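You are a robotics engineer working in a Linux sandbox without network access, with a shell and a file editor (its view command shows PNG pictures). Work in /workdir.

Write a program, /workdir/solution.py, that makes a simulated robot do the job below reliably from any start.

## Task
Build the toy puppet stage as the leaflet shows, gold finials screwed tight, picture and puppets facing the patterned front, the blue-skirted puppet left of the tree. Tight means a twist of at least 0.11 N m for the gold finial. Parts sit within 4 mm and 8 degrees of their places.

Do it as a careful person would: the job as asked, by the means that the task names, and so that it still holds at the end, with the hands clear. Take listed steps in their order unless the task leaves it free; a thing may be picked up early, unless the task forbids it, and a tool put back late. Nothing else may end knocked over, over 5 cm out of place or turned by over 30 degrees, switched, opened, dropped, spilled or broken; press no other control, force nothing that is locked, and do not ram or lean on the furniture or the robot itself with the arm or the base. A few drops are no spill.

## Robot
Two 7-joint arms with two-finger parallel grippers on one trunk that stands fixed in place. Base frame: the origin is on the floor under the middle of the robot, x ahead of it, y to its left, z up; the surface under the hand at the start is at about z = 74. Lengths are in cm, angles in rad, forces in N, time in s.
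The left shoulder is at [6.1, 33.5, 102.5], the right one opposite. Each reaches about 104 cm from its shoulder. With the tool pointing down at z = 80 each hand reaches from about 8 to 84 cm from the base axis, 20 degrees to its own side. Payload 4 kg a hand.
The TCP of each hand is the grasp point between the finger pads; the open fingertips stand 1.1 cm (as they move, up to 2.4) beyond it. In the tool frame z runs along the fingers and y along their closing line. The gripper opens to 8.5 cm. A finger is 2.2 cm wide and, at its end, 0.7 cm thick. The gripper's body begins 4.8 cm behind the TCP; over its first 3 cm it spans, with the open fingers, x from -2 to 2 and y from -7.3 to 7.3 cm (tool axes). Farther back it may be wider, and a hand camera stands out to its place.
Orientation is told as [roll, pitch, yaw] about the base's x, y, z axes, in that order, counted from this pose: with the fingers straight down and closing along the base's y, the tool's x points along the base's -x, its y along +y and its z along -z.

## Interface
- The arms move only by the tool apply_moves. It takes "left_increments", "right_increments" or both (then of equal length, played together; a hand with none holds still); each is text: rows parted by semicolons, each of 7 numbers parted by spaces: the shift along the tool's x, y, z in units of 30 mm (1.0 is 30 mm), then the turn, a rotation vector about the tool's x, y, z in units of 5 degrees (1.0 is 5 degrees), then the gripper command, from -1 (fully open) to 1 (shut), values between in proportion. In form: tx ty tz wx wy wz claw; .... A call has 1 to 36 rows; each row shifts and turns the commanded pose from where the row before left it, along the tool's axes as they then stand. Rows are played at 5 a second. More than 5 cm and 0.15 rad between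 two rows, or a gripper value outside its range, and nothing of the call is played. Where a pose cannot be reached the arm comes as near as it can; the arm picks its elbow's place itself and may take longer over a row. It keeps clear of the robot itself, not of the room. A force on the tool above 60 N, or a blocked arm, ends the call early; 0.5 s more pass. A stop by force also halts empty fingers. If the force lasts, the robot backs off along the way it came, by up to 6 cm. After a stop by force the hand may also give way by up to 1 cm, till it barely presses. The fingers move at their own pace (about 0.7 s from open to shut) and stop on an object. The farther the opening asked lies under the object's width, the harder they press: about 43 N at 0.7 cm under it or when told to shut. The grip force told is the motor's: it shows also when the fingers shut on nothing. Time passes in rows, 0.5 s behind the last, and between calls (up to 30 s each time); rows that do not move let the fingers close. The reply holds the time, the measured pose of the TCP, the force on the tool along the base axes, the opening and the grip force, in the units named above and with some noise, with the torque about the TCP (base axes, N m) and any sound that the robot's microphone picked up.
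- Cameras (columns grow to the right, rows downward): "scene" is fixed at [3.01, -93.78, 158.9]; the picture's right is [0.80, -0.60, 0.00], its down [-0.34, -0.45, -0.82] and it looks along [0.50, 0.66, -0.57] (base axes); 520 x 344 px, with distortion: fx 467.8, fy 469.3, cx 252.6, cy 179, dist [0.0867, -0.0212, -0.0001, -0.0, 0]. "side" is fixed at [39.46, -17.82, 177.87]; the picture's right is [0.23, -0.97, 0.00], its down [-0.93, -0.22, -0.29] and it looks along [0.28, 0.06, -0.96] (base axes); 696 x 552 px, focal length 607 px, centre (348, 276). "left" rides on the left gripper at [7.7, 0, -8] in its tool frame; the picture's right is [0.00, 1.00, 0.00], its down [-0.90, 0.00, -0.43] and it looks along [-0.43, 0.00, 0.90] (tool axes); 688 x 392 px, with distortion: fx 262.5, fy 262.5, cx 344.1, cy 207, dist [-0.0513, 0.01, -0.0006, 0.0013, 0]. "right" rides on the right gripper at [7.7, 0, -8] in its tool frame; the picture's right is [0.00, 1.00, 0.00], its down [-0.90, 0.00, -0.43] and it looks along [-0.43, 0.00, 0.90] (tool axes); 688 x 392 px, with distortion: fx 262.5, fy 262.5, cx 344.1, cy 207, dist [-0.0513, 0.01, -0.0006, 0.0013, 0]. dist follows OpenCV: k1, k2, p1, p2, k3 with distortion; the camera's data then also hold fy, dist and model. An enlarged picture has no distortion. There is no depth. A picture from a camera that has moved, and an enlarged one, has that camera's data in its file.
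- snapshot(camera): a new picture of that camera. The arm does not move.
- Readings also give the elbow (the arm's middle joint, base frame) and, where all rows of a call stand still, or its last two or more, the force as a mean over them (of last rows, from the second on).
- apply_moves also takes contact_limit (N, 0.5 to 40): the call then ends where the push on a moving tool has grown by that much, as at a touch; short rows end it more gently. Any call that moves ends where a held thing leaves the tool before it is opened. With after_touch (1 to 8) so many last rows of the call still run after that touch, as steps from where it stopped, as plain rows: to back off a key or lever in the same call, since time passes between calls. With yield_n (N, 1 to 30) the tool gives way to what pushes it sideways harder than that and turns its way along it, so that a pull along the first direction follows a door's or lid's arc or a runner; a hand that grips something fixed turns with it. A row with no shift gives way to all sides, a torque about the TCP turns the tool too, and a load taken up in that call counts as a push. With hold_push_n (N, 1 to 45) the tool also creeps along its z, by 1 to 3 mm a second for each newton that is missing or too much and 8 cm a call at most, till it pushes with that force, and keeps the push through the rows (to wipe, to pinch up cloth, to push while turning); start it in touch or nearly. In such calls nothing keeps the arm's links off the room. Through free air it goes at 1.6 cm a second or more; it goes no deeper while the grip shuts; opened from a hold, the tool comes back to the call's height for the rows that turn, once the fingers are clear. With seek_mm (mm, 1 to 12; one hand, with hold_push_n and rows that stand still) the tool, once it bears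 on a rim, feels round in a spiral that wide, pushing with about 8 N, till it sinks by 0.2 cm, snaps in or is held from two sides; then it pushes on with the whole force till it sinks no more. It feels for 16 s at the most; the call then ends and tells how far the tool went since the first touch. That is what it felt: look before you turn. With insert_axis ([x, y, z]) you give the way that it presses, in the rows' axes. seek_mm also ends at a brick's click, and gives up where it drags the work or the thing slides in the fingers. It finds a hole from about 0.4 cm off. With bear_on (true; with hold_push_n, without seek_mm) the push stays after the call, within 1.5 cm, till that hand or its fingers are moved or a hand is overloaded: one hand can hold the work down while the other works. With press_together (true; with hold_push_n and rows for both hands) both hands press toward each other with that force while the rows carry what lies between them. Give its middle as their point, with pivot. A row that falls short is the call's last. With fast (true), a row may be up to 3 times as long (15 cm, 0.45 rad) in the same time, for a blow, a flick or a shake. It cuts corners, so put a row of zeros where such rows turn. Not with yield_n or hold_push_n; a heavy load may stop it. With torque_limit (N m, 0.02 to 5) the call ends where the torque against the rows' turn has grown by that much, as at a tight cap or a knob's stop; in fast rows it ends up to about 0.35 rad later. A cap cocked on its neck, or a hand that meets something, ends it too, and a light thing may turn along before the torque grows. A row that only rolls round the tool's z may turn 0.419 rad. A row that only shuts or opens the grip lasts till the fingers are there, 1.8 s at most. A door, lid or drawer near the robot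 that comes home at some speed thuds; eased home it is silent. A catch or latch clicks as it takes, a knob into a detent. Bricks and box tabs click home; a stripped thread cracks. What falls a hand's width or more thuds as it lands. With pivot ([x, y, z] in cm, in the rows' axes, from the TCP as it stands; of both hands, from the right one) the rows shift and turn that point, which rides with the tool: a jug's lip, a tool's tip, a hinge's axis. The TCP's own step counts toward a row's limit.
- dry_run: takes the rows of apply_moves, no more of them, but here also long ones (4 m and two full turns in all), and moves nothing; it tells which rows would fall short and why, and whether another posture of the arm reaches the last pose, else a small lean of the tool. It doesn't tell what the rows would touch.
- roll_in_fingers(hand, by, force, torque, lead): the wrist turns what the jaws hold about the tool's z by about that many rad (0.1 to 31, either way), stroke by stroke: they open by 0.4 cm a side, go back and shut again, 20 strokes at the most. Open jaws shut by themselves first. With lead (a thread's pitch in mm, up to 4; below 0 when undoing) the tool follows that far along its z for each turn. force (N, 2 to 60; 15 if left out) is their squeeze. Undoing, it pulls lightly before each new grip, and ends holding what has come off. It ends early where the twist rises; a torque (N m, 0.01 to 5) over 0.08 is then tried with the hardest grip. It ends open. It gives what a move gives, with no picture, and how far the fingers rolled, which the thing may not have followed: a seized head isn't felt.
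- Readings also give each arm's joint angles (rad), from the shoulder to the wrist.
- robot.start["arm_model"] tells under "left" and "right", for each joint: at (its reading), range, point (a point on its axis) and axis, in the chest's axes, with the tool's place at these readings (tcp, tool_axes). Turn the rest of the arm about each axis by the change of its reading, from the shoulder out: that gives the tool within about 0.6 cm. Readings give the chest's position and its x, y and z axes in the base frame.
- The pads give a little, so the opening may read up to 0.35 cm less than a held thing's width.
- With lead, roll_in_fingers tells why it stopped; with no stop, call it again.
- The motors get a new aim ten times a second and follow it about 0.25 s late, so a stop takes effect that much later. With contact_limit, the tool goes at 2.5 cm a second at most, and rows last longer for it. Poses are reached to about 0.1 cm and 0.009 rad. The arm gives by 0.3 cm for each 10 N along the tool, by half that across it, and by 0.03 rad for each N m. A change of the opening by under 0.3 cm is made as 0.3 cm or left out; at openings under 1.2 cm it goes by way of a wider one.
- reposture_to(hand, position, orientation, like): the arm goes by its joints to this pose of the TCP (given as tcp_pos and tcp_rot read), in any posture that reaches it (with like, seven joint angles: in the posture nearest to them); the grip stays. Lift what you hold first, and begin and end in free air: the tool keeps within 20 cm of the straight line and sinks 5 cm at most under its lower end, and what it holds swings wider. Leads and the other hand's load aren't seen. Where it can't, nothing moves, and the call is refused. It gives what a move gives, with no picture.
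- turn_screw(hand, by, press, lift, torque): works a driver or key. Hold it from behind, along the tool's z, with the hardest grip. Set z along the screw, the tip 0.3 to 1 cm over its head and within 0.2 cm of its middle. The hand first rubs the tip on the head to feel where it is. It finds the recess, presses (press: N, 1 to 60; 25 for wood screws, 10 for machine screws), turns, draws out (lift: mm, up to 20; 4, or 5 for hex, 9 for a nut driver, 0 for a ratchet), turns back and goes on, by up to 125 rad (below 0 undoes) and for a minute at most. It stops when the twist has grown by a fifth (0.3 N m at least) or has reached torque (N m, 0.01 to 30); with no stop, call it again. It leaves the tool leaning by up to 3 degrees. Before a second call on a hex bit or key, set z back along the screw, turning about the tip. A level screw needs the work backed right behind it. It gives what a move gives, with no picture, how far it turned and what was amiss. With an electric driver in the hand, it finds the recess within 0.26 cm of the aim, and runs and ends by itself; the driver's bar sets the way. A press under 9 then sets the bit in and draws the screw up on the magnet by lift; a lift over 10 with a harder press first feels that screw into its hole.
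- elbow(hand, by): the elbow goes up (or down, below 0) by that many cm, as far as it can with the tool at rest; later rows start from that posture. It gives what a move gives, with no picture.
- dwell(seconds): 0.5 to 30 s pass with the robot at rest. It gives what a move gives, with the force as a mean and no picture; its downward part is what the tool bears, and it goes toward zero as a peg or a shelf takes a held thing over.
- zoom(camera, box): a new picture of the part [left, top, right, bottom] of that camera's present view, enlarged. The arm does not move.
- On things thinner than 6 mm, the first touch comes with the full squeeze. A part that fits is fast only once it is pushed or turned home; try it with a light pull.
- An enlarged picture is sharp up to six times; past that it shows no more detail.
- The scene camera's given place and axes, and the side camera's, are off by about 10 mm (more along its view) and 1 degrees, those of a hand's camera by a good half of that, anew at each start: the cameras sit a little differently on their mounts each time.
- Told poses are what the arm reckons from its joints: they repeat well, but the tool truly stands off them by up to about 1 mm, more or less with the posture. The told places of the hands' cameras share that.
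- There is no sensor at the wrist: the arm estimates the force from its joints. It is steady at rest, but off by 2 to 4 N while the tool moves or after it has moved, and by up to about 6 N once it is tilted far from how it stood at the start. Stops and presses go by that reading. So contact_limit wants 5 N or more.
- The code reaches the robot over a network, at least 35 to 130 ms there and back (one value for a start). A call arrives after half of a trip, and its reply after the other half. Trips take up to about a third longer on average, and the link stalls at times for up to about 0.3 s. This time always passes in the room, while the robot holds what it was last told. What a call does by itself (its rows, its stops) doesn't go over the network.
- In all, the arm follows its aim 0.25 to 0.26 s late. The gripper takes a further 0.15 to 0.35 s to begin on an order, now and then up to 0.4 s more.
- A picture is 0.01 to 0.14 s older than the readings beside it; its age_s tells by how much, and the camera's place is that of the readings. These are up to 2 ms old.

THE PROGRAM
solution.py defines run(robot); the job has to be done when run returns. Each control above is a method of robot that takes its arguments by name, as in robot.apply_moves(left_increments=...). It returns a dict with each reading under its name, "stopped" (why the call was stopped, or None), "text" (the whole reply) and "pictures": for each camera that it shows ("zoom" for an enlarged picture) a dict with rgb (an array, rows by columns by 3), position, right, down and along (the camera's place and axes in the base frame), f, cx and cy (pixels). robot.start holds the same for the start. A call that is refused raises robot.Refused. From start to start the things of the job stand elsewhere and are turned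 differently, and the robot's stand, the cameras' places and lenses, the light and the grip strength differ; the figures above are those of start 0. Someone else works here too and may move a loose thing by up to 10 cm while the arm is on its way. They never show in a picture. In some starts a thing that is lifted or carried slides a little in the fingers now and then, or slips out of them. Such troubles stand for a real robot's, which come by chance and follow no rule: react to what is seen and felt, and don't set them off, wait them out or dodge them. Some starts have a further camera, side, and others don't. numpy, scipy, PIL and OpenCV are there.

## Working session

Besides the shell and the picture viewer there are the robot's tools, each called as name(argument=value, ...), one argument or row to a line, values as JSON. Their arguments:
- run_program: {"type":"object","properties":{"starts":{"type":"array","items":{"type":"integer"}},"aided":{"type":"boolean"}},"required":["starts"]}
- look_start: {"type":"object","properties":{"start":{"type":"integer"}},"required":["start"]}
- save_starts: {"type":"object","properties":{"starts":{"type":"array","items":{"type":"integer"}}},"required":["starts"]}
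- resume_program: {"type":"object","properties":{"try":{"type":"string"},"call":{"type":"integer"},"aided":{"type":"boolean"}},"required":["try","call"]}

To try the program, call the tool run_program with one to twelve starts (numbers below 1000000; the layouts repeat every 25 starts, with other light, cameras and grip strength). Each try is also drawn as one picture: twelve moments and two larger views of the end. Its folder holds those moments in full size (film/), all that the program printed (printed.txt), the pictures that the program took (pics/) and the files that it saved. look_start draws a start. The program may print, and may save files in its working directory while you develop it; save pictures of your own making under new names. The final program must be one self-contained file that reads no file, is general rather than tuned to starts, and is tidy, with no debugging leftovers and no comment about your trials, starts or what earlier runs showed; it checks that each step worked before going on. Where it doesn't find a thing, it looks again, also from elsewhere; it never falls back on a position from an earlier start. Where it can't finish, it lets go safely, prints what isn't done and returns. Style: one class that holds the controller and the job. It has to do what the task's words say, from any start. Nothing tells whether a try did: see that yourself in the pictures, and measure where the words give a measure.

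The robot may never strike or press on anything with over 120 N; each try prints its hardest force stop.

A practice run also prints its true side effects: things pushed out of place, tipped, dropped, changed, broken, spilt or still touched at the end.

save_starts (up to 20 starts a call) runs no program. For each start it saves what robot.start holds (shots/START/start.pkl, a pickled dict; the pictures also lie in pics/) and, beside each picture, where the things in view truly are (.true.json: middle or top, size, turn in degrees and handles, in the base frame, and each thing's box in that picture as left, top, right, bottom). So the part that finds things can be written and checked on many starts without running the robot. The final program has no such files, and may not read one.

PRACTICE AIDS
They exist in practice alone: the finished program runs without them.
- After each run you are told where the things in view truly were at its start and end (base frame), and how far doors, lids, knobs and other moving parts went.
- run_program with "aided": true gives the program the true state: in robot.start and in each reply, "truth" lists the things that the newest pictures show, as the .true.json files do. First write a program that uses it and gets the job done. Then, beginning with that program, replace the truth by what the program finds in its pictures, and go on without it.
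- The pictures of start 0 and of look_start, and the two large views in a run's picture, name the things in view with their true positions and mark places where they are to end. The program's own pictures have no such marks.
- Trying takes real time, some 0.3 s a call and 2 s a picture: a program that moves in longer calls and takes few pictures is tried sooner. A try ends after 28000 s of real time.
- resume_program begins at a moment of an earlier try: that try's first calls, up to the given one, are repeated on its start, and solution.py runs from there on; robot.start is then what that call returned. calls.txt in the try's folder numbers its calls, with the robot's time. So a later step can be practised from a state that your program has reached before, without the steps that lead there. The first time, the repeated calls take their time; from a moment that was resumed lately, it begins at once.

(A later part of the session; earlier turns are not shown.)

```bash
cd /workdir/work; cat src/d_arm.py src/e_plan.py
```

```text
# ---------------------------------------------------------------------------- arm and hand

WIDEST = 8.5
CAMERA_AT = (7.7, 0, -8)
ROOMY = 4.0


def fingertip(opening):
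    """How far the fingertips stand beyond the TCP."""
    return np.sqrt(5.71 ** 2 - (opening / 2 - 0.49) ** 2) - 3.2


def hand_balls(opening):
    """The gripper, its camera and the wrist as balls (x, y, z, radius) in the tool frame."""
    lean = np.arcsin((np.clip(opening, 0, WIDEST) / 2 - 0.49) / 5.71)
    swing = np.array([np.sin(lean), np.cos(lean)]) * 5.71
    shut = 0.72 - lean
    inner, outer = np.array([1.27, -7.66]), np.array([3.06, -8.3])
    knee = outer + 3.17 * np.array([np.cos(shut - 0.12), np.sin(shut - 0.12)])
    tip, face = fingertip(opening), opening / 2
    chains = [((face + 0.35, tip - 0.35), (face + 0.35, tip - 3.4), 6, (-0.75, 0, 0.75), 0.35),
              ((face + 0.85, tip - 1.3), (face + 0.95, tip - 4.2), 4, (-0.3, 0.3), 0.55),
              (outer + swing, knee, 6, (-0.65, 0.65), 0.72),
              (inner + swing + (0.6, 0), inner + swing + (1, 0), 1, (-0.65, 0.65), 0.72),
              (inner + 0.85 * swing + (0.15, 0), inner, 5, (-1.4, 0, 1.4), 0.55),
              ((knee + outer) / 2, outer, 2, (-0.65, 0.65), 0.8)]
    balls = [(x, side * y, z, radius) for start, end, count, across, radius in chains
             for y, z in np.linspace(start, end, count) for x in across for side in SIDES]
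    balls += [(0, y, -6.9, 2.1) for y in (-1.6, 1.6)]
    balls += [(0, 0, z, 3.9) for z in (-11, -14, -17, -20)]
    balls += [(0, 0, z, 4.7) for z in (-24, -27.5, -31)]
    balls += [(x, y, -10.1, 2) for x in (-4.2, 5.5, 8.2) for y in (-0.8, 0.8)]
    balls += [(5.9, y, -15.2, 2.1) for y in (-2.8, 0, 2.8)]
    return np.array(balls)


def arm_of(model, chest):
    """An arm's joints as twists in the base frame, with its shoulder and its links' lengths."""
    axes, points = unit(np.array(model["axis"])) @ chest[:3, :3].T, place(chest, model["point"])
    twists = np.zeros((7, 4, 4))
    twists[:, :3, :3], twists[:, :3, 3] = np.cross(np.eye(3), axes[:, None]), np.cross(points, axes)
    rotation = Rotation.from_matrix(np.transpose(model["tool_axes"])).as_matrix()
    low, high = np.transpose(model["range"])
    arm = Record(at=np.array(model["at"]), low=low, high=high, twists=twists,
                 squares=twists @ twists, tool=chest @ pose(model["tcp"], rotation),
                 lines=np.stack([np.c_[points, np.ones(7)], np.c_[axes, np.zeros(7)]], 2))
    tool, points, axes = forward(arm, np.zeros(7))
    arm.upper, arm.lower, arm.hand = np.diff(np.r_[points[[1, 3, 5], 2], tool[2, 3]])
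    arm.shoulder, arm.reach = np.r_[points[0, :2], points[1, 2]], arm.upper + arm.lower - 0.5
    arm.signs, arm.stretched = np.sign(axes[range(7), [2, 1] * 3 + [2]]), tool[:3, :3]
    return arm


def forward(arm, joints):
    """The tool's pose, and a point and the direction of each joint's axis."""
    angles = (joints - arm.at)[:, None, None]
    steps = np.eye(4) + np.sin(angles) * arm.twists + (1 - np.cos(angles)) * arm.squares
    frames = np.array(list(itertools.accumulate(steps, np.matmul)))
    lines = frames @ arm.lines
    return frames[-1] @ arm.tool, lines[:, :3, 0], lines[:, :3, 1]


def wrist_of(arm, tools):
    """From the shoulder to the wrist."""
    return tools[..., :3, 3] - arm.hand * tools[..., :3, 2] - arm.shoulder


def within_reach(arm, tool):
    """The pose, drawn level toward the shoulder if the arm is too short for it."""
    wrist = wrist_of(arm, tool)
    spare = np.sqrt(max((arm.reach - 0.1) ** 2 - wrist[2] ** 2, 0)) - norm(wrist[:2])
    return shifted(tool, min(spare, 0) * unit(wrist * (1, 1, 0)))


def postures(arm, tool):
    """The joint angles that give a pose, with the elbow swung to various sides."""
    def angles(frames):
        return np.c_[np.arctan2(frames[:, 1, 2], frames[:, 0, 2]), np.arccos(frames[:, 2, 2]),
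                     np.arctan2(frames[:, 2, 1], -frames[:, 2, 0])]

    wrist = wrist_of(arm, tool)
    span, ahead = min(norm(wrist), arm.reach), unit(wrist)
    out = np.clip((arm.upper ** 2 - arm.lower ** 2 + span ** 2) / (2 * span), 0, arm.upper - 0.1)
    aside, swings = unit(np.cross(Z, ahead)), spaced(1.2, 0.15)[:, None]
    elbows = out * ahead + np.sqrt(arm.upper ** 2 - out ** 2) * (
        np.cos(swings) * np.cross(ahead, aside) + np.sin(swings) * aside)
    first, second = unit(elbows), unit(span * ahead - elbows)
    hinge = unit(np.cross(first, second))
    upper, lower = (np.stack([np.cross(hinge, link), hinge, link], 2) for link in (first, second))
    joints = np.c_[angles(upper), np.arccos((first * second).sum(1)),
                   angles(lower.transpose(0, 2, 1) @ tool[:3, :3] @ arm.stretched.T)]
    for first in (0, 4):
        flipped = joints.copy()
        flipped[:, first:first + 3] = joints[:, first:first + 3] * (1, -1, 1) + (np.pi, 0, np.pi)
        joints = np.vstack([joints, flipped])
    joints = (joints * arm.signs + np.pi) % (2 * np.pi) - np.pi
    return joints[((joints > arm.low + 0.12) & (joints < arm.high - 0.12)).all(1)]


def strain(arm, joints):
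    """A cost for postures near the joints' stops, twisted, or with the elbow swung out or back."""
    room = np.minimum(joints - arm.low, arm.high - joints)[..., [0, 1, 2, 4, 5, 6]]
    twisted = np.maximum(np.abs(joints[..., [0, 2, 4]]) - (1.4, 1.0, 1.3), 0)
    return ((10 * np.maximum(0.5 - room, 0) ** 2).sum(-1) + twisted ** 2 @ (2, 2, 0.3)
            + 2 * (np.sin(joints[..., 1]) * np.sin(joints[..., 2])) ** 2
            + 8 * np.maximum(0.4 - joints[..., 1], 0) ** 2)


def easiest(arm, tool):
    """The posture of least strain for a pose, or None."""
    options = postures(arm, tool)
    return options[strain(arm, options).argmin()] if len(options) else None


def follow(arm, joints, path):
    """The postures in which an arm follows a path with the least motion.

    None if a joint would come to its stop, or whirl round near a singular posture.
    """
    low = np.minimum(arm.low + 0.1, joints - 0.03)
    high = np.maximum(arm.high - 0.1, joints + 0.03)
    trail = []
    for goal in path:
        tool, points, axes = forward(arm, joints)
        error = np.r_[goal[:3, 3] - tool[:3, 3], 30 * turn_of(goal[:3, :3] @ tool[:3, :3].T)]
        slopes = np.c_[np.cross(axes, tool[:3, 3] - points), 30 * axes]
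        step = slopes @ np.linalg.solve(slopes.T @ slopes + 0.5 * np.eye(6), error)
        joints = joints + step
        joints[3] = max(joints[3], 0.15)
        if ((joints < low) | (joints > high)).any() or norm(error) > 8 or norm(step[::2]) > 0.3:
            return None
        trail.append(joints)
    return np.array(trail)


def link_balls(arm, joints):
    """The upper arm and the forearm as balls in the base frame."""
    points = forward(arm, joints)[1]
    return np.vstack([np.linspace([*arm.shoulder, 6], [*points[3], 7], 8),
                      np.linspace([*points[3], 6.5], [*points[5], 5.5], 7)[1:]])


def carried(balls, tools):
    """Balls of the tool frame at each of several poses of the tool."""
    tools = np.reshape(tools, (-1, 4, 4))
    centres = balls[:, :3] @ tools[:, :3, :3].transpose(0, 2, 1) + tools[:, None, :3, 3]
    return np.dstack([centres, np.tile(balls[:, 3], (len(tools), 1))])


def clearance(balls, parts):
    """For each set of balls, the least gap to the parts, up to what counts as roomy."""
    centres, radii = balls[..., :3].reshape(-1, 3), balls[..., 3].ravel()
    gaps = np.full(len(radii), ROOMY)
    for part in parts:
        local, form = place(inv(part.pose), centres), part.form
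        outside = np.maximum(form.low.min(0) - local, local - form.high.max(0)).max(1)
        near = outside - radii < gaps
        if near.any():
            gaps[near] = np.minimum(gaps[near], distance(form, local[near]) - radii[near])
    return gaps.reshape(balls.shape[:-1]).min(-1)


def ball_gap(balls, others):
    """For each set of balls, the least gap to some other balls."""
    spans = (balls[..., :3] ** 2).sum(-1)[..., None] + (others[:, :3] ** 2).sum(1)
    spans = np.sqrt(np.maximum(spans - 2 * balls[..., :3] @ others[:, :3].T, 0))
    return (spans - balls[..., 3:] - others[:, 3]).min((-1, -2))


def paced(path, gaps, longest):
    """One pose a row along a path, slowly at its ends and where things are near."""
    lengths, angles = apart(path[:-1], path[1:])
    swept = lengths + 12 * angles
    from_end = np.minimum(np.cumsum(swept), np.cumsum(swept[::-1])[::-1])
    stride = np.minimum(1.2 + 1.1 * np.maximum(gaps[1:], 0), 0.8 + 0.6 * from_end)
    rows = np.max([swept / stride, lengths / longest, angles / 0.14], 0)
    clock = np.r_[0, np.cumsum(rows + 1e-6)]
    marks = np.interp(np.linspace(0, clock[-1], int(clock[-1]) + 2)[1:], clock, range(len(path)))
    starts = np.minimum(marks.astype(int), len(path) - 2)
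    return [between(path[k], path[k + 1], mark - k) for k, mark in zip(starts, marks)]
# ------------------------------------------------------------------------------- handling

def pinch(kind, tip, along, across, width, gap, cost):
    """A grip with the fingertips at a point of a part. gap is the room beside each open finger."""
    rotation = np.c_[np.cross(across, along), across, along]
    depth = 30 - cast(SHAPES[kind], tip - 30 * along, along[None])[0][0]
    return Record(pose=pose(tip - fingertip(width) * along, rotation), depth=np.clip(depth, 3, 8),
                  width=width, gap=gap, cost=cost)


def pinches(kind, closings, width, points, tilts, bites, lowest=-np.inf, best=0):
    """Ways to pinch a standing part, tilted from upright about the closing line.

    The fingertips reach a bite beyond a point, but no lower than `lowest`. The first closing
    line, point and bite and the tilt `best` are liked most.
    """
    grips = []
    for (c, closing), (p, point), (b, bite), tilt, side in itertools.product(
            enumerate(closings), enumerate(np.array(points, float)), enumerate(bites),
            sorted({*tilts, *np.negative(tilts)}), SIDES):
        angle = np.radians(tilt)
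        along = turn(angle * closing) @ -Z
        if abs(tilt) < 80:
            bite = min(bite, (point[2] - lowest - 1.1 * abs(np.sin(angle))) / np.cos(angle))
        grips.append(pinch(kind, point + bite * along, along, side * closing, width, 1.2,
                           abs(abs(tilt) - best) / 15 + c + 0.4 * p + 0.5 * b))
    return grips


def spare_pinches(part, frame, others):
    """Ways to pinch a fallen part from above, each as deep as the things round it allow."""
    down, bites, grips = -frame[2, :3], np.arange(1.5, -0.25, -0.1), []
    for k, (closing, width, point) in enumerate(FALLEN[part.kind].handles):
        closing = unit(np.cross(down, Z + 0.001 * X)) if closing is None else closing
        if abs(closing @ down) > 0.6:
            continue
        straight = unit(down - closing * (closing @ down))
        balls = np.vstack([hand_balls(width + more) for more in (0, 2 * SMALL_GAP)])
        for tilt, side in itertools.product(np.radians(spaced(70, 10)), SIDES):
            along = turn(tilt * closing) @ straight
            tool = pinch(part.kind, point, along, side * closing, width, 0, 0).pose
            tools = copies(tool, bites[:, None] * along)
            free = ((clearance(carried(balls, frame @ tools), others) > 0.16)
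                    & (clearance(carried(hand_balls(width + 0.5), tools),
                                 [Record(form=part.form, pose=np.eye(4))]) > 0))
            if free.any():
                bite = bites[free.argmax()]
                grips.append(pinch(part.kind, point + bite * along, along, side * closing, width,
                                   SMALL_GAP, 2 + 0.3 * k + tilt ** 2 + 2 * max(0.8 - bite, 0)))
    return grips


def handling(tips, depth, grips, twins=1, hover=(0, 0, 3), short=0.0, inset=0.0):
    """How a kind of part goes in.

    Its tips sink by `depth` into their mouths, or stop `short` of that; each is aimed an `inset`
    toward the other. It looks the same in `twins` turns about z. It is first measured at `hover`
    from where the tips meet the mouths.
    """
    tips = np.array(tips, float)
    return Record(tips=tips, mouths=tips + depth * Z - inset * np.sign(tips) * Y, depth=depth,
                  grips=grips, twins=twins, hover=np.array(hover, float), short=short)


def both_ends(y, z):
    return [(0, y, z), (0, -y, z)]


def puppet_handling(kind):
    return handling([(0, 0, -1.77)], 1.77,
                    pinches(kind, [Y], 1.85, [(0, 0, 6.7)], (0, 15, 30, 45), [1.4], 5.15))


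HANDLING = {
    "post": handling([(0, 0, -1.7)], 1.7, pinches(
        "post", [Y, X], 2.0, [(0, 0, 9.5), (0, 0, 7), (0, 0, 12)], range(45, 136, 15), [1.8],
        best=45)),
    "backdrop": handling(both_ends(11.8, 0), 15, pinches(
        "backdrop", [X], 0.5, [(0, y, 14.8) for y in (0, 2, -2, 4, -4, 6, -6, 8, -8, 10, -10)],
        range(0, 61, 10), [3.8, 5, 6.2]), hover=(-3.5, 0, 1), inset=0.13),
    "gable": handling(both_ends(STUD_AT[1], 0), 2.8, pinches(
        "gable", [X], 1.3, [(0, 0, 3.7)], (0, 10, 20, 30, 40), [2], 1.85), twins=2),
    "finial": handling([(0, 0, 0)], 1.2, pinches(
        "finial", [Y], 2.5, [(0, 0, 1.4)], (0, 15, 30, 40, 50), [1], 0.3), twins=12, short=0.5),
    "trestle": handling([(0, 0, -1.7)], 1.7, pinches(
        "trestle", [Y], 1.4, [(0, 0, 2.3)], (0, 15, 30, 45), [2], 0.6), twins=2),
    "trunk": handling(both_ends(TRESTLE_AT[1], -1.35), 2.25, pinches(
        "trunk", [X], 3.3, [(0, 0, 0), (0, 3, 0), (0, -3, 0)], (0, 15, 30), [1.2], -1), twins=2,
        hover=(-2, 0, 2), inset=0.06),
    "tree": handling([(0, 0, -1.77)], 1.77, pinches(
        "tree", [X], 0.6, [(0, 0, 5.5)], (0, 15, 30, 45), [1.8])),
    "blue puppet": puppet_handling("blue puppet"), "red puppet": puppet_handling("red puppet"),
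}


def toppled(tilt, axis=Y, rolls=1, about_axis=Z):
    return [turn(np.radians(tilt) * axis) @ turn(k * 2 * np.pi / rolls * about_axis)
            for k in range(rolls)]


def fallen(rests, *handles):
    """The turns in which a fallen part may rest, and its handles: closing line, width and points.
    A round part has no closing line of its own."""
    return Record(rests=rests, round=handles[0][0] is None,
                  handles=[(closing, width, np.array(point, float))
                           for closing, width, points in handles for point in points])


def heights(*levels):
    return [level * Z for level in levels]


FALLEN_PUPPET = fallen(toppled(93, rolls=8), (None, 1.85, heights(6.7)), (None, 2.55, heights(1.1)))
FALLEN = {
    "post": fallen(toppled(90, rolls=4), *((closing, 2.0, heights(7.5, 10, 5, 12.5, 2.5))
                                           for closing in (X, Y))),
    "backdrop": fallen(toppled(0) + toppled(90, rolls=2), (X, 0.5, both_ends(10, 7.4))),
    "gable": fallen(toppled(0) + toppled(92), (Z, 1.6, both_ends(10.3, 0.8) + both_ends(12, 0.8))),
    "finial": fallen(toppled(0) + toppled(90), (None, 2.5, heights(0.9))),
    "trestle": fallen(toppled(90, X) + toppled(90) + toppled(180), (X, 4.4, heights(1.6)),
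                      (Y, 1.4, heights(1.2))),
    "trunk": fallen(toppled(0, rolls=8, about_axis=Y), *(
        (closing, width, [0 * Y, *both_ends(3.5, 0), *both_ends(7, 0)])
        for closing, width in ((X, 3.3), (Z, 2.8)))),
    "tree": fallen(toppled(90), (Y, 5.6, heights(2.9))),
    "blue puppet": FALLEN_PUPPET, "red puppet": FALLEN_PUPPET,
}

# The leaflet's steps: name, kind, place and turn on the floor, and what each tip goes into.
HALF_TURN = turn(np.pi * Z)
POSTS, TRESTLES = ("left post", "right post"), ("left trestle", "right trestle")
FINIALS = ("left finial", "right finial")
STEPS = [
    ("right post", "post", pose((POST_AT[0], -POST_AT[1], 0)), ["floor"]),
    ("left post", "post", pose((*POST_AT, 0), HALF_TURN), ["floor"]),
    ("backdrop", "backdrop", pose((POST_AT[0], 0, 0)), POSTS),
    ("gable", "gable", pose((POST_AT[0], 0, 15)), POSTS),
    ("right finial", "finial", pose((STUD_AT[0], -STUD_AT[1], 16.6)), ["right post"]),
    ("left finial", "finial", pose((*STUD_AT, 16.6)), ["left post"]),
    ("right trestle", "trestle", pose((TRESTLE_AT[0], -TRESTLE_AT[1], 0)), ["floor"]),
    ("left trestle", "trestle", pose((*TRESTLE_AT, 0)), ["floor"]),
    ("trunk", "trunk", pose((TRESTLE_AT[0], 0, 3.3)), TRESTLES),
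    ("tree", "tree", pose((TRESTLE_AT[0], 0, 4.7)), ["trunk"]),
    ("blue puppet", "blue puppet", pose((TRESTLE_AT[0], FIGURE_STEP, 4.7)), ["trunk"]),
    ("red puppet", "red puppet", pose((TRESTLE_AT[0], -FIGURE_STEP, 4.7)), ["trunk"]),
]

# Where parts stand in their holders. The three figures may take their sockets in any order.
FIGURES = ("tree", "red puppet", "blue puppet")
FIGURE_SOCKETS = [pose((-4.8, y, 0)) for y in (8.5, 0, -8.5)]
PACKINGS = {
    "floor": [{}],
    "post holder": [{"right post": pose((5, -5, 0)), "left post": pose((5, 5, 0), HALF_TURN),
                     "right trestle": pose((-5, -5, 0)), "left trestle": pose((-5, 5, 0))}],
    "figure holder": [{"backdrop": pose((5.95, 0, -1.8)), **dict(zip(order, FIGURE_SOCKETS))}
                      for order in itertools.permutations(FIGURES)],
}

# Room that the hands keep out of, from the floor's foot: the wall, and the cabinet with its fan.
ROOM = [block((36, 60), 150, (0, 150)), block((-17, 45), (61, 110), (0, 18)),
        block((-5, 36), (62, 110), (18, 65))]
TABLE = block((-26, 60), 150, (-10, 0))

# How far things may be from where they are thought to be: along and about a frame's axes.
SLIDING = (0.5, 0.5, 0.03, 0.001, 0.001, 0.06)
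RESTING = (0.06, 0.06, 0.02, 0.001, 0.001, 0.003)
STANDING = (0.04, 0.04, 0.02, 0.003, 0.003, 0.01)
SWAYING = (0.03, 0.03, 0.02, 0.012, 0.012, 0.01)
CENTRING = (0.3, 0.3, 0.01, 0.001, 0.001, 0.001)
LOOSE = (0.3, 0.3, 0.3, 0.04, 0.04, 0.06)
LYING = (0.5, 0.5, 0.15, 0.02, 0.02, 0.3)
LEANING = (0.5, 0.5, 0.5, 0.15, 0.15, 0.15)
ROLLING = (0.001, 0.001, 0.001, 0.001, 0.001, 0.12)
PINCHED = (0.4, 0.15, 0.4, 0.005, 0.08, 0.005)

SMALL_GAP = 0.7  # beside each finger, where there is little room
AWKWARD = 9  # the cost of a grip that is better handed over
LEVELS = np.array([0, 1.2, 2.3])  # on the table, against a board and on it
TOUCH = 6  # N
CROSSED = 2.2  # the doubt that is left by two good lines of sight
LEAD = 1.0  # of a long part's first tip over its second
STROKE_STEP, SHORT_STROKE = 0.14, 3  # rad, steps
LIGHT, FIRM = 0.4, 0.75  # squeezes; the light one slips round a finial at about 0.2 N m
ATTEMPTS = 5
MEETING_PLACES = grid((42, 50, 57), (-12, 0, 12), (102, 112))
LOOKOUTS = [(0, 0, 0), (6, 10, 0), (6, -12, 0), (-4, 0, -8)]
TRIAL_OFFSETS = np.array([0 * X, 0 * X, X, -X, Y, -Y, *(1.4 * grid(SIDES, SIDES, [0]))]) * 0.07
```

```bash
cd /workdir/work; sed -n 1,560p src/f_job.py
```

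```text
# -------------------------------------------------------------------------------- the job

class StageBuilder:
    """Drives both arms and builds the stage. A step that goes wrong raises RuntimeError."""

    def __init__(self, robot):
        self.robot, self.state = robot, robot.start
        chest = pose(self.state["chest position"], np.transpose(self.state["chest axes"]))
        self.arms = {hand: arm_of(self.state["arm_model"][hand], chest) for hand in HANDS}
        self.jaws = dict.fromkeys(HANDS, WIDEST)
        self.held = dict.fromkeys(HANDS)
        self.mounts = {hand: np.eye(4) for hand in HANDS}
        self.bias = {hand: np.zeros(3) for hand in HANDS}
        self.lenses, self.grey = {}, {}
        for hand in HANDS:
            picture = self.state["pictures"][hand]
            mount = inv(self.tool(hand)) @ camera_of(picture)
            self.bias[hand] = picture["position"] - place(self.tool(hand), CAMERA_AT)
            self.lenses[hand] = Record(
                mount=pose(CAMERA_AT, mount[:3, :3]), f=picture["f"], cx=picture["cx"],
                cy=picture["cy"], size=np.array(picture["rgb"].shape[1::-1], float))
        self.table = TABLE_Z
        self.room = [self.keep_out(block((30, 150), 150, (0, TABLE_Z + 21)), np.eye(4))]
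        self.parts = {name: Record(name=name, kind=kind, seat=seat, supports=supports)
                      for name, kind, seat, supports in STEPS}
        for name in ("leaflet", *PACKINGS):
            self.parts[name] = Record(name=name, kind=name, seat=np.eye(4), supports=())
        for part in self.parts.values():
            vars(part).update(form=SHAPES[part.kind], use=HANDLING.get(part.kind), pose=None,
                              base=None, done=False, fallen=False, fit=0.0, seen=0.0, haunts=[],
                              packings=[dict(packing) for packing in PACKINGS.get(part.name, ())])

    @staticmethod
    def keep_out(corners, frame):
        return Record(form=shape([piece("black", corners)], 1), pose=frame)

    # ------------------------------------------------------------------------ what is where

    def tool(self, hand):
        rotation = Rotation.from_euler("xyz", self.state[hand + "_tcp_rot"]).as_matrix()
        return pose(self.state[hand + "_tcp_pos"] + self.bias[hand], rotation @ TOOL_DOWN)

    def joints(self, hand):
        return np.array(self.state[hand + "_joint angles"])

    def camera(self, hand):
        return self.tool(hand) @ self.lenses[hand].mount @ self.mounts[hand]

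    def known(self, without=None):
        return [part for part in self.parts.values()
                if part.pose is not None and part is not without]

    def holding(self, part):
        return next((hand for hand in HANDS if self.held[hand] is part), None)

    def group(self, base):
        """A board and the parts that stand in it."""
        return [part for part in self.known() if base.name in (part.name, part.base)]

    def load_balls(self, hand):
        """The hand and what it holds, as balls in the tool frame."""
        opening, part = self.state[hand + "_opening"], self.held[hand]
        balls = [hand_balls(width) for width in {opening, max(opening, self.jaws[hand])}]
        if part:
            balls.append(np.insert(place(part.in_hand, part.form.skin), 3, 0.1, axis=1))
        return np.vstack(balls)

    def bulk(self, hand):
        """A whole arm with its load, as a few large balls in the base frame."""
        balls = self.load_balls(hand)
        _, spread = np.unique((balls[:, :3] / 4).round(), axis=0, return_index=True)
        balls = np.vstack([balls[balls[:, 3] >= 2], balls[spread] * (1, 1, 1, 0) + (0, 0, 0, 2.5)])
        return np.vstack([carried(balls, self.tool(hand))[0],
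                          link_balls(self.arms[hand], self.joints(hand))])

    def robot_balls(self, hand):
        balls = carried(hand_balls(self.state[hand + "_opening"]), self.tool(hand))[0]
        return np.vstack([balls, link_balls(self.arms[hand], self.joints(hand))])

    # ------------------------------------------------------------------------------- moving

    def call(self, control, **arguments):
        self.state = reply = {**self.state, **getattr(self.robot, control)(**arguments)}
        for hand, part in self.held.items():
            if part and reply[hand + "_opening"] < 0.5 * part.grip.width:
                self.held[hand], part.pose = None, None
                raise RuntimeError(f"the {part.name} slipped out of the fingers")
            if part:
                part.pose = self.tool(hand) @ part.in_hand
        return reply

    def play(self, hand, poses, **limits):
        """Takes a hand through poses, one a row. Tells whether nothing stopped it."""
        claw = np.clip(1 - 2 * self.jaws[hand] / WIDEST, -1, 1)
        if poses:
            poses = line(self.tool(hand), poses[0], 4.9, 0.145) + poses[1:]
        steps = [inv(here) @ there for here, there in zip([self.tool(hand), *poses], poses)]
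        rows = [" ".join(f"{value:.5f}" for value in (*step[:3, 3] / 3,
                                                      *np.degrees(turn_of(step)) / 5, claw))
                for step in steps + [np.eye(4)]]
        for first in range(0, len(rows), 36):
            increments = {hand + "_increments": ";".join(rows[first:first + 36])}
            if self.call("apply_moves", **increments, **limits)["stopped"]:
                return False
        return True

    def set_jaws(self, hand, opening):
        self.jaws[hand] = opening
        self.play(hand, [])

    def slide(self, hand, goal, step=0.6):
        self.play(hand, line(self.tool(hand), goal, step, step / 12))

    def feel(self, hand, goal, step=0.4):
        """Goes straight and gently toward a pose. Tells whether it got there without a touch."""
        for _ in range(8):
            before = self.tool(hand)
            if self.play(hand, line(before, goal, step, step / 12), contact_limit=TOUCH):
                return True
            if apart(before, self.tool(hand))[0] < 0.25 + step:
                break
        return False

    def settle(self, hand, goal, point, tolerance=0.025):
        """Nudges the tool until a point that rides with it stands where `goal` puts it."""
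        local = place(inv(goal), point)
        for attempt in range(7):
            tool = self.tool(hand)
            error = point - place(tool, local)
            askew = apart(tool, goal)[1] > 0.009 + tolerance / 10 and attempt < 2
            if not askew and norm(error * (1, 1, 0.3)) < tolerance + 0.008 * attempt:
                return
            self.slide(hand, goal if askew else shifted(tool, error), 0.3)

    def ways(self, hand, goal):
        """Paths to a pose, quickest first: more or less raised and drawn back, and turning
        either the short way or as the joints would."""
        arm, start, joints = self.arms[hand], self.tool(hand), self.joints(hand)

        def laid(turning, vias):
            across = [pose(at, frame[:3, :3])
                      for at, frame in zip(np.linspace(*vias, len(turning)), turning)]
            path = line(start, across[0]) + across + line(across[-1], goal)
            return np.array([start, *(within_reach(arm, tool) for tool in path[:-1]), goal])

        ends = postures(arm, goal)
        ends = ends[np.argsort(norm(ends - joints, axis=1) + 2 * strain(arm, ends))]
        corners, turnings = np.array([start[:3, 3], goal[:3, 3]]), [[start, *line(start, goal)]]
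        for end in [*ends[:1], *ends[np.abs(ends - ends[:1])[:, 4:].max(1) > 2.5][:1]]:
            end = follow(arm, end, [goal] * 2)
            if end is not None:
                count = int(max(norm(end[-1] - joints) / 0.07, apart(start, goal)[0] / 1.5)) + 2
                turnings.append([forward(arm, q)[0] for q in np.linspace(joints, end[-1], count)])
        options = []
        for turning in turnings:
            trail = follow(arm, joints, laid(turning, corners))
            if trail is None:
                continue
            angle = apart(np.array(turning[1:]), np.array(turning[:-1]))[1].sum()
            for up, back in itertools.product((0, 4, 9, 15, 23, 32), (0, 7, 15, 26)):
                vias = np.c_[np.minimum(corners[:, 0], max(corners[:, 0].max() - back, 36)),
                             corners[:, 1], np.maximum(corners[:, 2], corners[:, 2].min() + up)]
                length = norm(vias - corners, axis=1).sum() + norm(vias[1] - vias[0])
                cost = (length + 18 * angle) / 22 + 2 * strain(arm, trail[-1])
                if all(abs(cost - option[0]) > 0.02 for option in options):
                    options.append((cost, turning, vias))
            if strain(arm, trail[-1]) < 1:
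                break
        for cost, turning, vias in sorted(options, key=lambda option: option[0]):
            yield cost, laid(turning, vias)

    def route(self, hand, goal, then=(), alone=False, margin=2.0):
        """A clear way to a pose from which the arm can go on through `then`, or None."""
        arm, load, other = self.arms[hand], self.load_balls(hand), self.bulk(OTHER[hand])
        obstacles, setbacks = self.known(self.held[hand]) + self.room, 0
        for cost, path in self.ways(hand, goal):
            balls = carried(load, path)
            gaps = clearance(balls, obstacles)
            if not alone:
                gaps = np.minimum(gaps, ball_gap(balls[:, ::3], other) - 2)
            if gaps[-1] < 0 or setbacks > 4:
                return None
            lengths, angles = apart(path[:-1], path[1:])
            gone = np.r_[0, np.cumsum(lengths + 12 * angles)]
            needed = np.minimum(gaps[0] + gone / 8, gaps[-1] + (gone[-1] - gone) / 8)
            if (gaps < np.minimum(margin, needed - 0.3)).any():
                continue
            setbacks += 1
            trail = follow(arm, self.joints(hand), [*path, *then])
            if trail is None or strain(arm, trail).max() > strain(arm, trail[0]) + 6:
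                continue
            links = np.array([link_balls(arm, joints) for joints in [*trail[::3], trail[-1]]])
            link_gaps = ball_gap(links, other)
            if clearance(links, obstacles).min() > margin and (
                    alone or link_gaps.min() > min(3, link_gaps[0] - 0.5)):
                hand_gaps = ball_gap(carried(load[::3], [*path, *then]), other)
                apartness = min(link_gaps.min(), hand_gaps.min())
                return Record(cost=cost + 0.4 * max(12 - apartness, 0), apartness=apartness,
                              poses=paced(path, gaps, 2.5 if self.held[hand] else 4.5),
                              strain=strain(arm, trail[-1]))
        return None

    def best_route(self, hand, goals, alone=False, **conditions):
        """The cheapest route to one of several (cost, pose) goals."""
        arm, start, other = self.arms[hand], self.tool(hand), self.bulk(OTHER[hand])
        least = [cost + np.dot(apart(start, goal), (1, 18)) / 22 for cost, goal in goals]
        best, tried = None, 0
        for k in np.argsort(least):
            if best and (least[k] > best.cost or tried > 7) or tried > 30:
                break
            cost, goal = goals[k]
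            end = easiest(arm, goal)
            if end is None or best and least[k] + 2 * strain(arm, end) > best.cost:
                continue
            if alone or ball_gap(link_balls(arm, end), other) > 4:
                route, tried = self.route(hand, goal, alone=alone, **conditions), tried + 1
                if route and (not best or route.cost + cost < best.cost):
                    best, route.cost = route, route.cost + cost
        return best

    def ease(self, hand):
        """Raises an elbow that has drifted out to one side."""
        arm, joints = self.arms[hand], self.joints(hand)
        options = postures(arm, self.tool(hand))
        options = np.vstack([joints, options[np.abs(options - joints).max(1) < 1.8]])
        best = options[strain(arm, options).argmin()]
        rise = forward(arm, best)[1][3, 2] - forward(arm, joints)[1][3, 2]
        if strain(arm, best) < strain(arm, joints) - 0.3 and rise > 1:
            self.call("elbow", hand=hand, by=float(rise))

    def travel(self, hand, goals, then=(), right_of_way=True, needed=True):
        """Takes a hand to one of several goals; with the right of way, the other makes room."""
        for margin, afresh in ((2.0, False), (1.2, False), (0.6, True), (0.6, False)):
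            if afresh and not needed:
                return False
            if afresh:
                self.unwind(hand, goals)
            self.ease(hand)
            route = right_of_way and self.best_route(hand, goals, True, then=then, margin=margin)
            if route and route.apartness < 6:
                route = self.park(OTHER[hand])
            route = route or self.best_route(hand, goals, then=then, margin=margin)
            if route and (margin < 1 or route.strain < 4) and self.drive(hand, route):
                return True
        raise RuntimeError(f"the {hand} hand has no clear way")

    def drive(self, hand, route):
        """Follows a route. Tells whether the arm came to its end."""
        if not self.play(hand, route.poses):
            raise RuntimeError(f"the {hand} hand was held up on its way")
        return np.dot(apart(self.tool(hand), route.poses[-1]), (1, 15)) < 1.5

    def park(self, hand):
        """Takes a hand up and out to its own side."""
        arm = self.arms[hand]
        wrist = arm.shoulder + (48, 12 * np.sign(arm.shoulder[1]), 34)
        goals = [(6 * tilt, pose(wrist, turn(yaw * Z) @ turn(tilt * X) @ turn(roll * Z) @ TOOL_DOWN)
                  @ pose(arm.hand * Z))
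                 for tilt, yaw, roll in np.vstack([grid([0], [0], spaced(3, 0.5)),
                                                   grid([0.7, 1.4], spaced(3, 1), spaced(3, 1))])]
        for margin in (2.0, 1.2, 0.6):
            self.ease(hand)
            route = self.best_route(hand, goals, margin=margin)
            if route and self.drive(hand, route):
                return
        raise RuntimeError(f"the {hand} hand has no clear way back")

    def unwind(self, hand, goals):
        """Parks a hand and there turns the joints into a fresh posture that suits its goal."""
        arm = self.arms[hand]
        ends = (easiest(arm, goal) for _, goal in sorted(goals, key=lambda entry: entry[0]))
        joints = next((end for end in ends if end is not None), None)
        if joints is None:
            raise RuntimeError(f"the {hand} hand cannot reach that far")
        self.park(hand)
        joints[:4] = easiest(arm, pose(arm.shoulder + (48, 0, 1), TOOL_DOWN))[:4] * (0, 1, 0, 1)
        start, obstacles = self.joints(hand), self.known(self.held[hand]) + self.room
        shares = np.linspace(0, 1, int(np.abs((joints - start) * (*[4] * 6, 1)).max()) + 2)[1:, None]
        for rearing in (0, 0.3, 0.6):
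            trail = start + shares * (joints - start)
            trail[:, 1:2] -= rearing * np.sin(np.pi * shares)
< truncated lines 282-294 >
...---------------------------------------- looking

    def photo(self, hand, points=None):
        """An enlarged picture of some points, or of all that a hand's camera sees."""
        lens = self.lenses[hand]
        half = middle = lens.size / 2
        if points is not None:
            view = Record(pose=self.camera(hand), **vars(lens))
            spots = np.clip(np.transpose(project(view, points)[:2]), 0, lens.size)
            half = half * np.clip((np.ptp(spots, axis=0) / lens.size).max() * 1.15 + 0.04, 1 / 6, 1)
            middle = np.clip((spots.min(0) + spots.max(0)) / 2, half, lens.size - half)
        box = np.r_[middle - half, middle + half].tolist()
        picture = self.call("zoom", camera=hand, box=box)["pictures"]["zoom"]
        view = Record(hand=hand, pose=camera_of(picture) @ self.mounts[hand], f=picture["f"],
                      cx=picture["cx"], cy=picture["cy"], maps=None)
        view.cover = robot_cover(view, np.vstack([self.robot_balls(side) for side in HANDS]),
                                 picture["rgb"].shape[:2])
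        if hand not in self.grey:
            self.grey[hand] = table_grey(view, picture["rgb"])
        view.image = np.float32(picture["rgb"] / self.grey[hand])
        return view

    def visible(self, eye, marks, balls):
        """How much a camera would see of a tip or of its mouth, whichever is less."""
        clear = ball_depth(eye, unit(marks - eye), balls) > norm(marks - eye, axis=1)
        clear &= ~blocked(eye, marks, self.known(), 1.3)
        return min(clear[:-6].mean(), clear[-6:].mean())

    def aimed(self, hand, eye, target, roll):
        """The tool pose that has a target in the clear part of the camera's view."""
        ahead = unit(target - eye)
        right = unit(np.cross(Z, ahead))
        rotation = np.c_[right, np.cross(ahead, right), ahead] @ turn(roll * Z) @ turn(-0.17 * X)
        return pose(eye, rotation) @ inv(self.lenses[hand].mount)

    def watch(self, hand, marks, earlier, needed):
        """Takes a hand to where it sees some marks, across the earlier lines of sight."""
        arm, target = self.arms[hand], marks.mean(0)
        self.jaws[hand] = WIDEST
        balls, goals = self.robot_balls(OTHER[hand]), []
        beside = wrist_of(arm, self.tool(OTHER[hand]))[1]
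        for azimuth, rise, span in grid(np.arange(24) * np.pi / 12, (0.25, 0.5, 0.75), (30, 40, 52)):
            sight = turn(azimuth * Z) @ (np.cos(rise), 0, np.sin(rise))
            eye = target + span * sight
            if norm(eye - arm.shoulder) > arm.reach + 15 or any(sight @ old > 0.93 for old in earlier):
                continue
            tools = np.array([self.aimed(hand, eye, target, roll) for roll in spaced(2.8, 0.7)])
            wrists = wrist_of(arm, tools)
            spans, aside = norm(wrists, axis=1), (wrists[:, 1] - beside) * np.sign(arm.shoulder[1])
            tools = tools[(spans > 34) & (spans < arm.reach - 2) & (aside > 10) & (wrists[:, 0] > 8)]
            seen = len(tools) and self.visible(eye, marks, balls)
            if seen > 0.3:
                cost = (10 * doubt([*earlier, sight]) * bool(earlier) + 25 * (1 - seen) + span / 6
                        + 4 * abs(rise - 0.5))
                goals += [(cost, tool) for tool in tools]
        if goals:
            balls = carried(hand_balls(WIDEST)[::3], [tool for _, tool in goals])
            gaps = np.minimum(clearance(balls, self.known() + self.room),
                              ball_gap(balls, self.bulk(OTHER[hand])) - 4)
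            goals = [goal for goal, gap in zip(goals, gaps) if gap > 3]
        return bool(goals) and self.travel(hand, goals, right_of_way=False, needed=needed)

    def overlook(self, shift=(0, 0, 0)):
        """Wide pictures from above the table's front edge, one with each free hand."""
        hands = [hand for hand in HANDS if not self.held[hand]]
        for hand in hands:
            self.jaws[hand] = WIDEST
            eye = np.add((38, 15 if hand == "left" else -35, self.table + 46), shift)
            self.travel(hand, [(8 * abs(roll), self.aimed(hand, eye, eye + (28, 0, -46), roll))
                               for roll in spaced(0.6, 0.15)])
        return [self.photo(hand) for hand in hands]

    def corners(self, part):
        return place(part.pose, part.form.corners)

    def guesses(self, part, frames, views, reach):
        """Fitted copies of a resting part, each searched for round a pose; the best first."""
        form, found = part.form, []
        shifts = grid(*[spaced(reach, form.grain)] * 2, [0])
        for frame in frames:
            turned = [about(place(frame, form.middle), yaw * np.pi / form.turns * Z) @ frame
                      for yaw in spaced(2, 1)]
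            frame = match(form, views, turned, shifts, Z)[1]
            found.append(trial(part, frame, (pose(place(frame, form.middle)), SLIDING), views,
                               self.known(), (1.2, 0.6)))
        return sorted(found, key=lambda guess: -guess.score)

    def confirm(self, base, views):
        """Measures a thing, with all that stands in it, in closer pictures than some wide ones.
        Forgets it if it is not there."""
        group = self.group(base)
        corners = np.vstack([self.corners(item) for item in group])
        views = [self.photo(view.hand, corners) for view in views]
        fit([(group, pose(place(base.pose, base.form.middle)), SLIDING)], views, self.known(),
            (1.0, 0.45, 0.2))
        if borne_out(group) < 0.4:
            self.forget(base)
        elif len(base.packings) > 1:
            self.arrange(base, views, 1, 0)

    def free_places(self, levels):
        """Where a thing may rest: on the bare table or, higher up, close to something else."""
        places = grid(np.arange(40, 96), np.arange(-70, 44), self.table + levels)
        gaps = clearance(np.insert(places + Z, 3, 0, axis=1)[:, None], self.known())
        return places[(gaps > 0.8) & ((places[:, 2] == self.table) | (gaps < 3))]

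    def vacant(self, guess):
        return clearance(np.r_[place(guess.pose, guess.form.middle), 0][None], self.known()) > 0

    def search(self, part, views):
        """Looks for a thing that stands on the table."""
        frames = likely_places(part.form, views, np.eye(3), self.free_places(LEVELS[:1]), 3)
        for guess in self.guesses(part, frames, views, 1.5 + 0.12 * part.form.radius):
            if part.pose is None and guess.score > 1.1 and self.vacant(guess):
                part.pose = guess.pose
                if part.packings:
                    self.arrange(part, views, 4, 3)
                self.confirm(part, views)

    def rummage(self, part, views):
        """Looks for a part that may have fallen: in any turn, on the boards and in its sockets."""
        views = [masked(view, [item for item in self.known() if item.use]) for view in views]
        places, tried = self.free_places(LEVELS), []
        frames = [frame for rest in FALLEN[part.kind].rests
                  for frame in likely_places(part.form, views, rest, places, 2)]
        for guess in self.guesses(part, frames + part.haunts, views, 1.5):
            middle = place(guess.pose, part.form.middle)
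            if (part.pose is None and guess.score > 0.6 and len(tried) < 3 and self.vacant(guess)
                    and all(norm(middle - place_tried) > 4 for place_tried in tried)):
                tried.append(middle)
                self.examine(part, guess.pose)

    def close_views(self, part, frame):
        """Pictures of a place where a part may lie, from above and from two sides."""
        middle, sights = place(frame, part.form.middle), []
        round_it = middle + block(part.form.radius + 1, part.form.radius + 1, 2)
        hands = sorted((hand for hand in HANDS if not self.held[hand]),
                       key=lambda hand: norm(self.arms[hand].shoulder - middle))
        views = [self.photo(hand, round_it) for hand in hands]
        marks = middle + (place(frame, part.form.skin) - middle) * 0.7
        for hand in hands[:1] * 2 + hands[1:]:
            if doubt(sights) > CROSSED and self.watch(hand, marks, sights, False):
                views.append(self.photo(hand, round_it))
                sights.append(unit(self.camera(hand)[:3, 3] - middle))
        return views

    def examine(self, part, frame):
        """Decides whether a fallen part lies near a pose, and which way up and round."""
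        form, views, others = part.form, self.close_views(part, frame), self.known()
        middle, found = place(frame, form.middle), []
        places = middle * (1, 1, 0) + grid(spaced(2.5, 0.5), spaced(2.5, 0.5), self.table + LEVELS)
        starts = likely_turns(form, views, FALLEN[part.kind].rests, places) + [frame]
        for start, leaning in itertools.product(starts, (False, True)):
            start = home_in(form, views, start) if leaning else start
            freedom = pose(place(start, form.middle)), LEANING if leaning else LYING
            guess = trial(part, start, freedom, views, others, (0.6, 0.3, 0.15))
            found.append(((guess.fit - 0.45 - 0.02 * leaning) * guess.seen, guess))
        best = max(found, key=lambda entry: entry[0])[1]
        if best.fit > 0.5 and best.score > 0.9 and self.vacant(best):
            part.pose, part.fallen = best.pose, True

    def forget(self, part):
        for item in self.group(part):
            item.pose = item.base = None

    def missing(self):
        """The things whose places are not known, but for those that stand in a board."""
        packed = [name for board in PACKINGS for name in self.parts[board].packings[0]]
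        return [part for part in self.parts.values() if part.pose is None and part.name not in packed]

    def find(self, parts, method):
        """Searches for things, large ones first, from further lookouts if need be."""
        for shift in LOOKOUTS:
            parts = [part for part in parts if part.pose is None]
            views = self.overlook(shift) if parts else []
            for part in sorted(parts, key=lambda part: -part.form.radius):
                method(part, views)

    @staticmethod
    def need(*parts):
        if any(part.pose is None for part in parts):
            raise RuntimeError("not found: " + ", ".join(p.name for p in parts if p.pose is None))

    def arrange(self, board, views, quarters, reach):
        """Decides which way round a board lies, just where, and what stands where in it."""
        shifts, options = grid(spaced(reach, 0.33), spaced(reach, 0.33), [0]), []

        def heat(part, frame, level=None):
            looks = [template(part.form, frame, view, level) for view in views]
            return agreement(views, looks, copies(frame, shifts))

        for quarter in range(quarters):
            frame = board.pose @ pose(rotation=turn(quarter * np.pi / 2 * Z))
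            own = heat(board, frame) + 0.02 * frame[0, 0]
            for packing in board.packings:
                total = own + sum(heat(self.parts[name], frame @ socket, frame[2, 3])
                                  for name, socket in packing.items())
                options.append((total.max(), shifted(frame, shifts[total.argmax()]), packing))
        _, board.pose, best = max(options, key=lambda option: option[0])
        board.packings.sort(key=lambda packing: packing is not best)
        self.tidy(board)

    def tidy(self, board):
        """Takes a board to lie level, with all its parts straight in it. Gives that group."""
        board.pose = upright(board.pose)
        board.pose[2, 3] = self.table + BOARD_HEIGHT[board.name]
        for name, socket in board.packings[0].items():
            self.parts[name].pose, self.parts[name].base = board.pose @ socket, board.name
        return self.group(board)

    def calibrate(self, floor):
        """Measures how the cameras sit on the hands, from pictures of the floor."""
        views = [self.photo(hand, self.corners(floor)) for hand in HANDS]
        for hand, side in zip(HANDS, SIDES):
            for offset, roll in (((-14, 12 * side, 36), -1.2 * side),
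                                 ((-18, 0, 36), np.pi), ((-28, 16 * side, 34), 1.4 * side)):
                eye = floor.pose[:3, 3] + offset
                self.travel(hand, [(8 * abs(more), self.aimed(hand, eye, floor.pose[:3, 3],
                                                              roll + more))
                                   for more in spaced(0.6, 0.3)])
                views.append(self.photo(hand, self.corners(floor)))
            self.park(hand)
        for reaches in ((1.6, 1.0, 0.5), (0.4, 0.2)):
            fit([([floor], floor.pose, (1, 1, 0.1, 0.001, 0.001, 0.06))], views, [floor], reaches,
                self.mounts)
        if floor.fit < 0.4:
            raise RuntimeError("the cameras could not be measured against the floor")

    def survey(self):
        floor, finials = self.parts["floor"], [self.parts[name] for name in FINIALS]
        self.find([floor], self.search)
        self.need(floor)
        self.calibrate(floor)
        self.table = floor.pose[2, 3] - BOARD_HEIGHT["floor"]
        self.find(self.missing(), self.search)
        self.need(*(part for part in self.parts.values() if part.name != "leaflet"))
        for part, frame in zip(finials, sorted((item.pose for item in finials),
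                                               key=lambda frame: -frame[1, 3])):
            part.pose = frame
        foot = pose((*floor.pose[:2, 3], self.table), turn(np.arctan(np.tan(heading(floor.pose))) * Z))
        self.room = [self.keep_out(corners, foot) for corners in (TABLE, *ROOM)]

    # ------------------------------------------------------------------------------ picking

    def mouths(self, part):
        """Where a part's tips go in, by the measured poses of what takes them."""
        supports = [self.parts[name] for name in part.supports]
        return np.array([place(item.pose @ inv(item.seat) @ part.seat, mouth)
                         for item, mouth in zip(supports, part.use.mouths)])

    def entry(self, part, spin):
        """The pose in which a part's tips just meet their mouths."""
        mouths, tips = self.mouths(part), part.use.tips
        yaw = heading(self.parts["floor"].pose @ part.seat) + spin
        if len(tips) == 2:
            yaw = np.arctan2(*(mouths[0] - mouths[1])[:2] * (-1, 1))
        return pose(mouths.mean(0), turn(yaw * Z)) @ pose(-tips.mean(0))

    def hover(self, part, spin):
        return shifted(self.entry(part, spin), self.parts["floor"].pose[:3, :3] @ part.use.hover)

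    def lift_of(self, part):
        """How far a part has to rise to come clear of the others."""
        rises = np.arange(1.5, 20, 0.5)
        skin = np.insert(place(part.pose, part.form.skin), 3, 0, axis=1)
        gaps = clearance(skin + rises[:, None, None] * (0, 0, 1, 0), self.known(part))
        return rises[np.argmax(gaps > 0.9)] * Z
```

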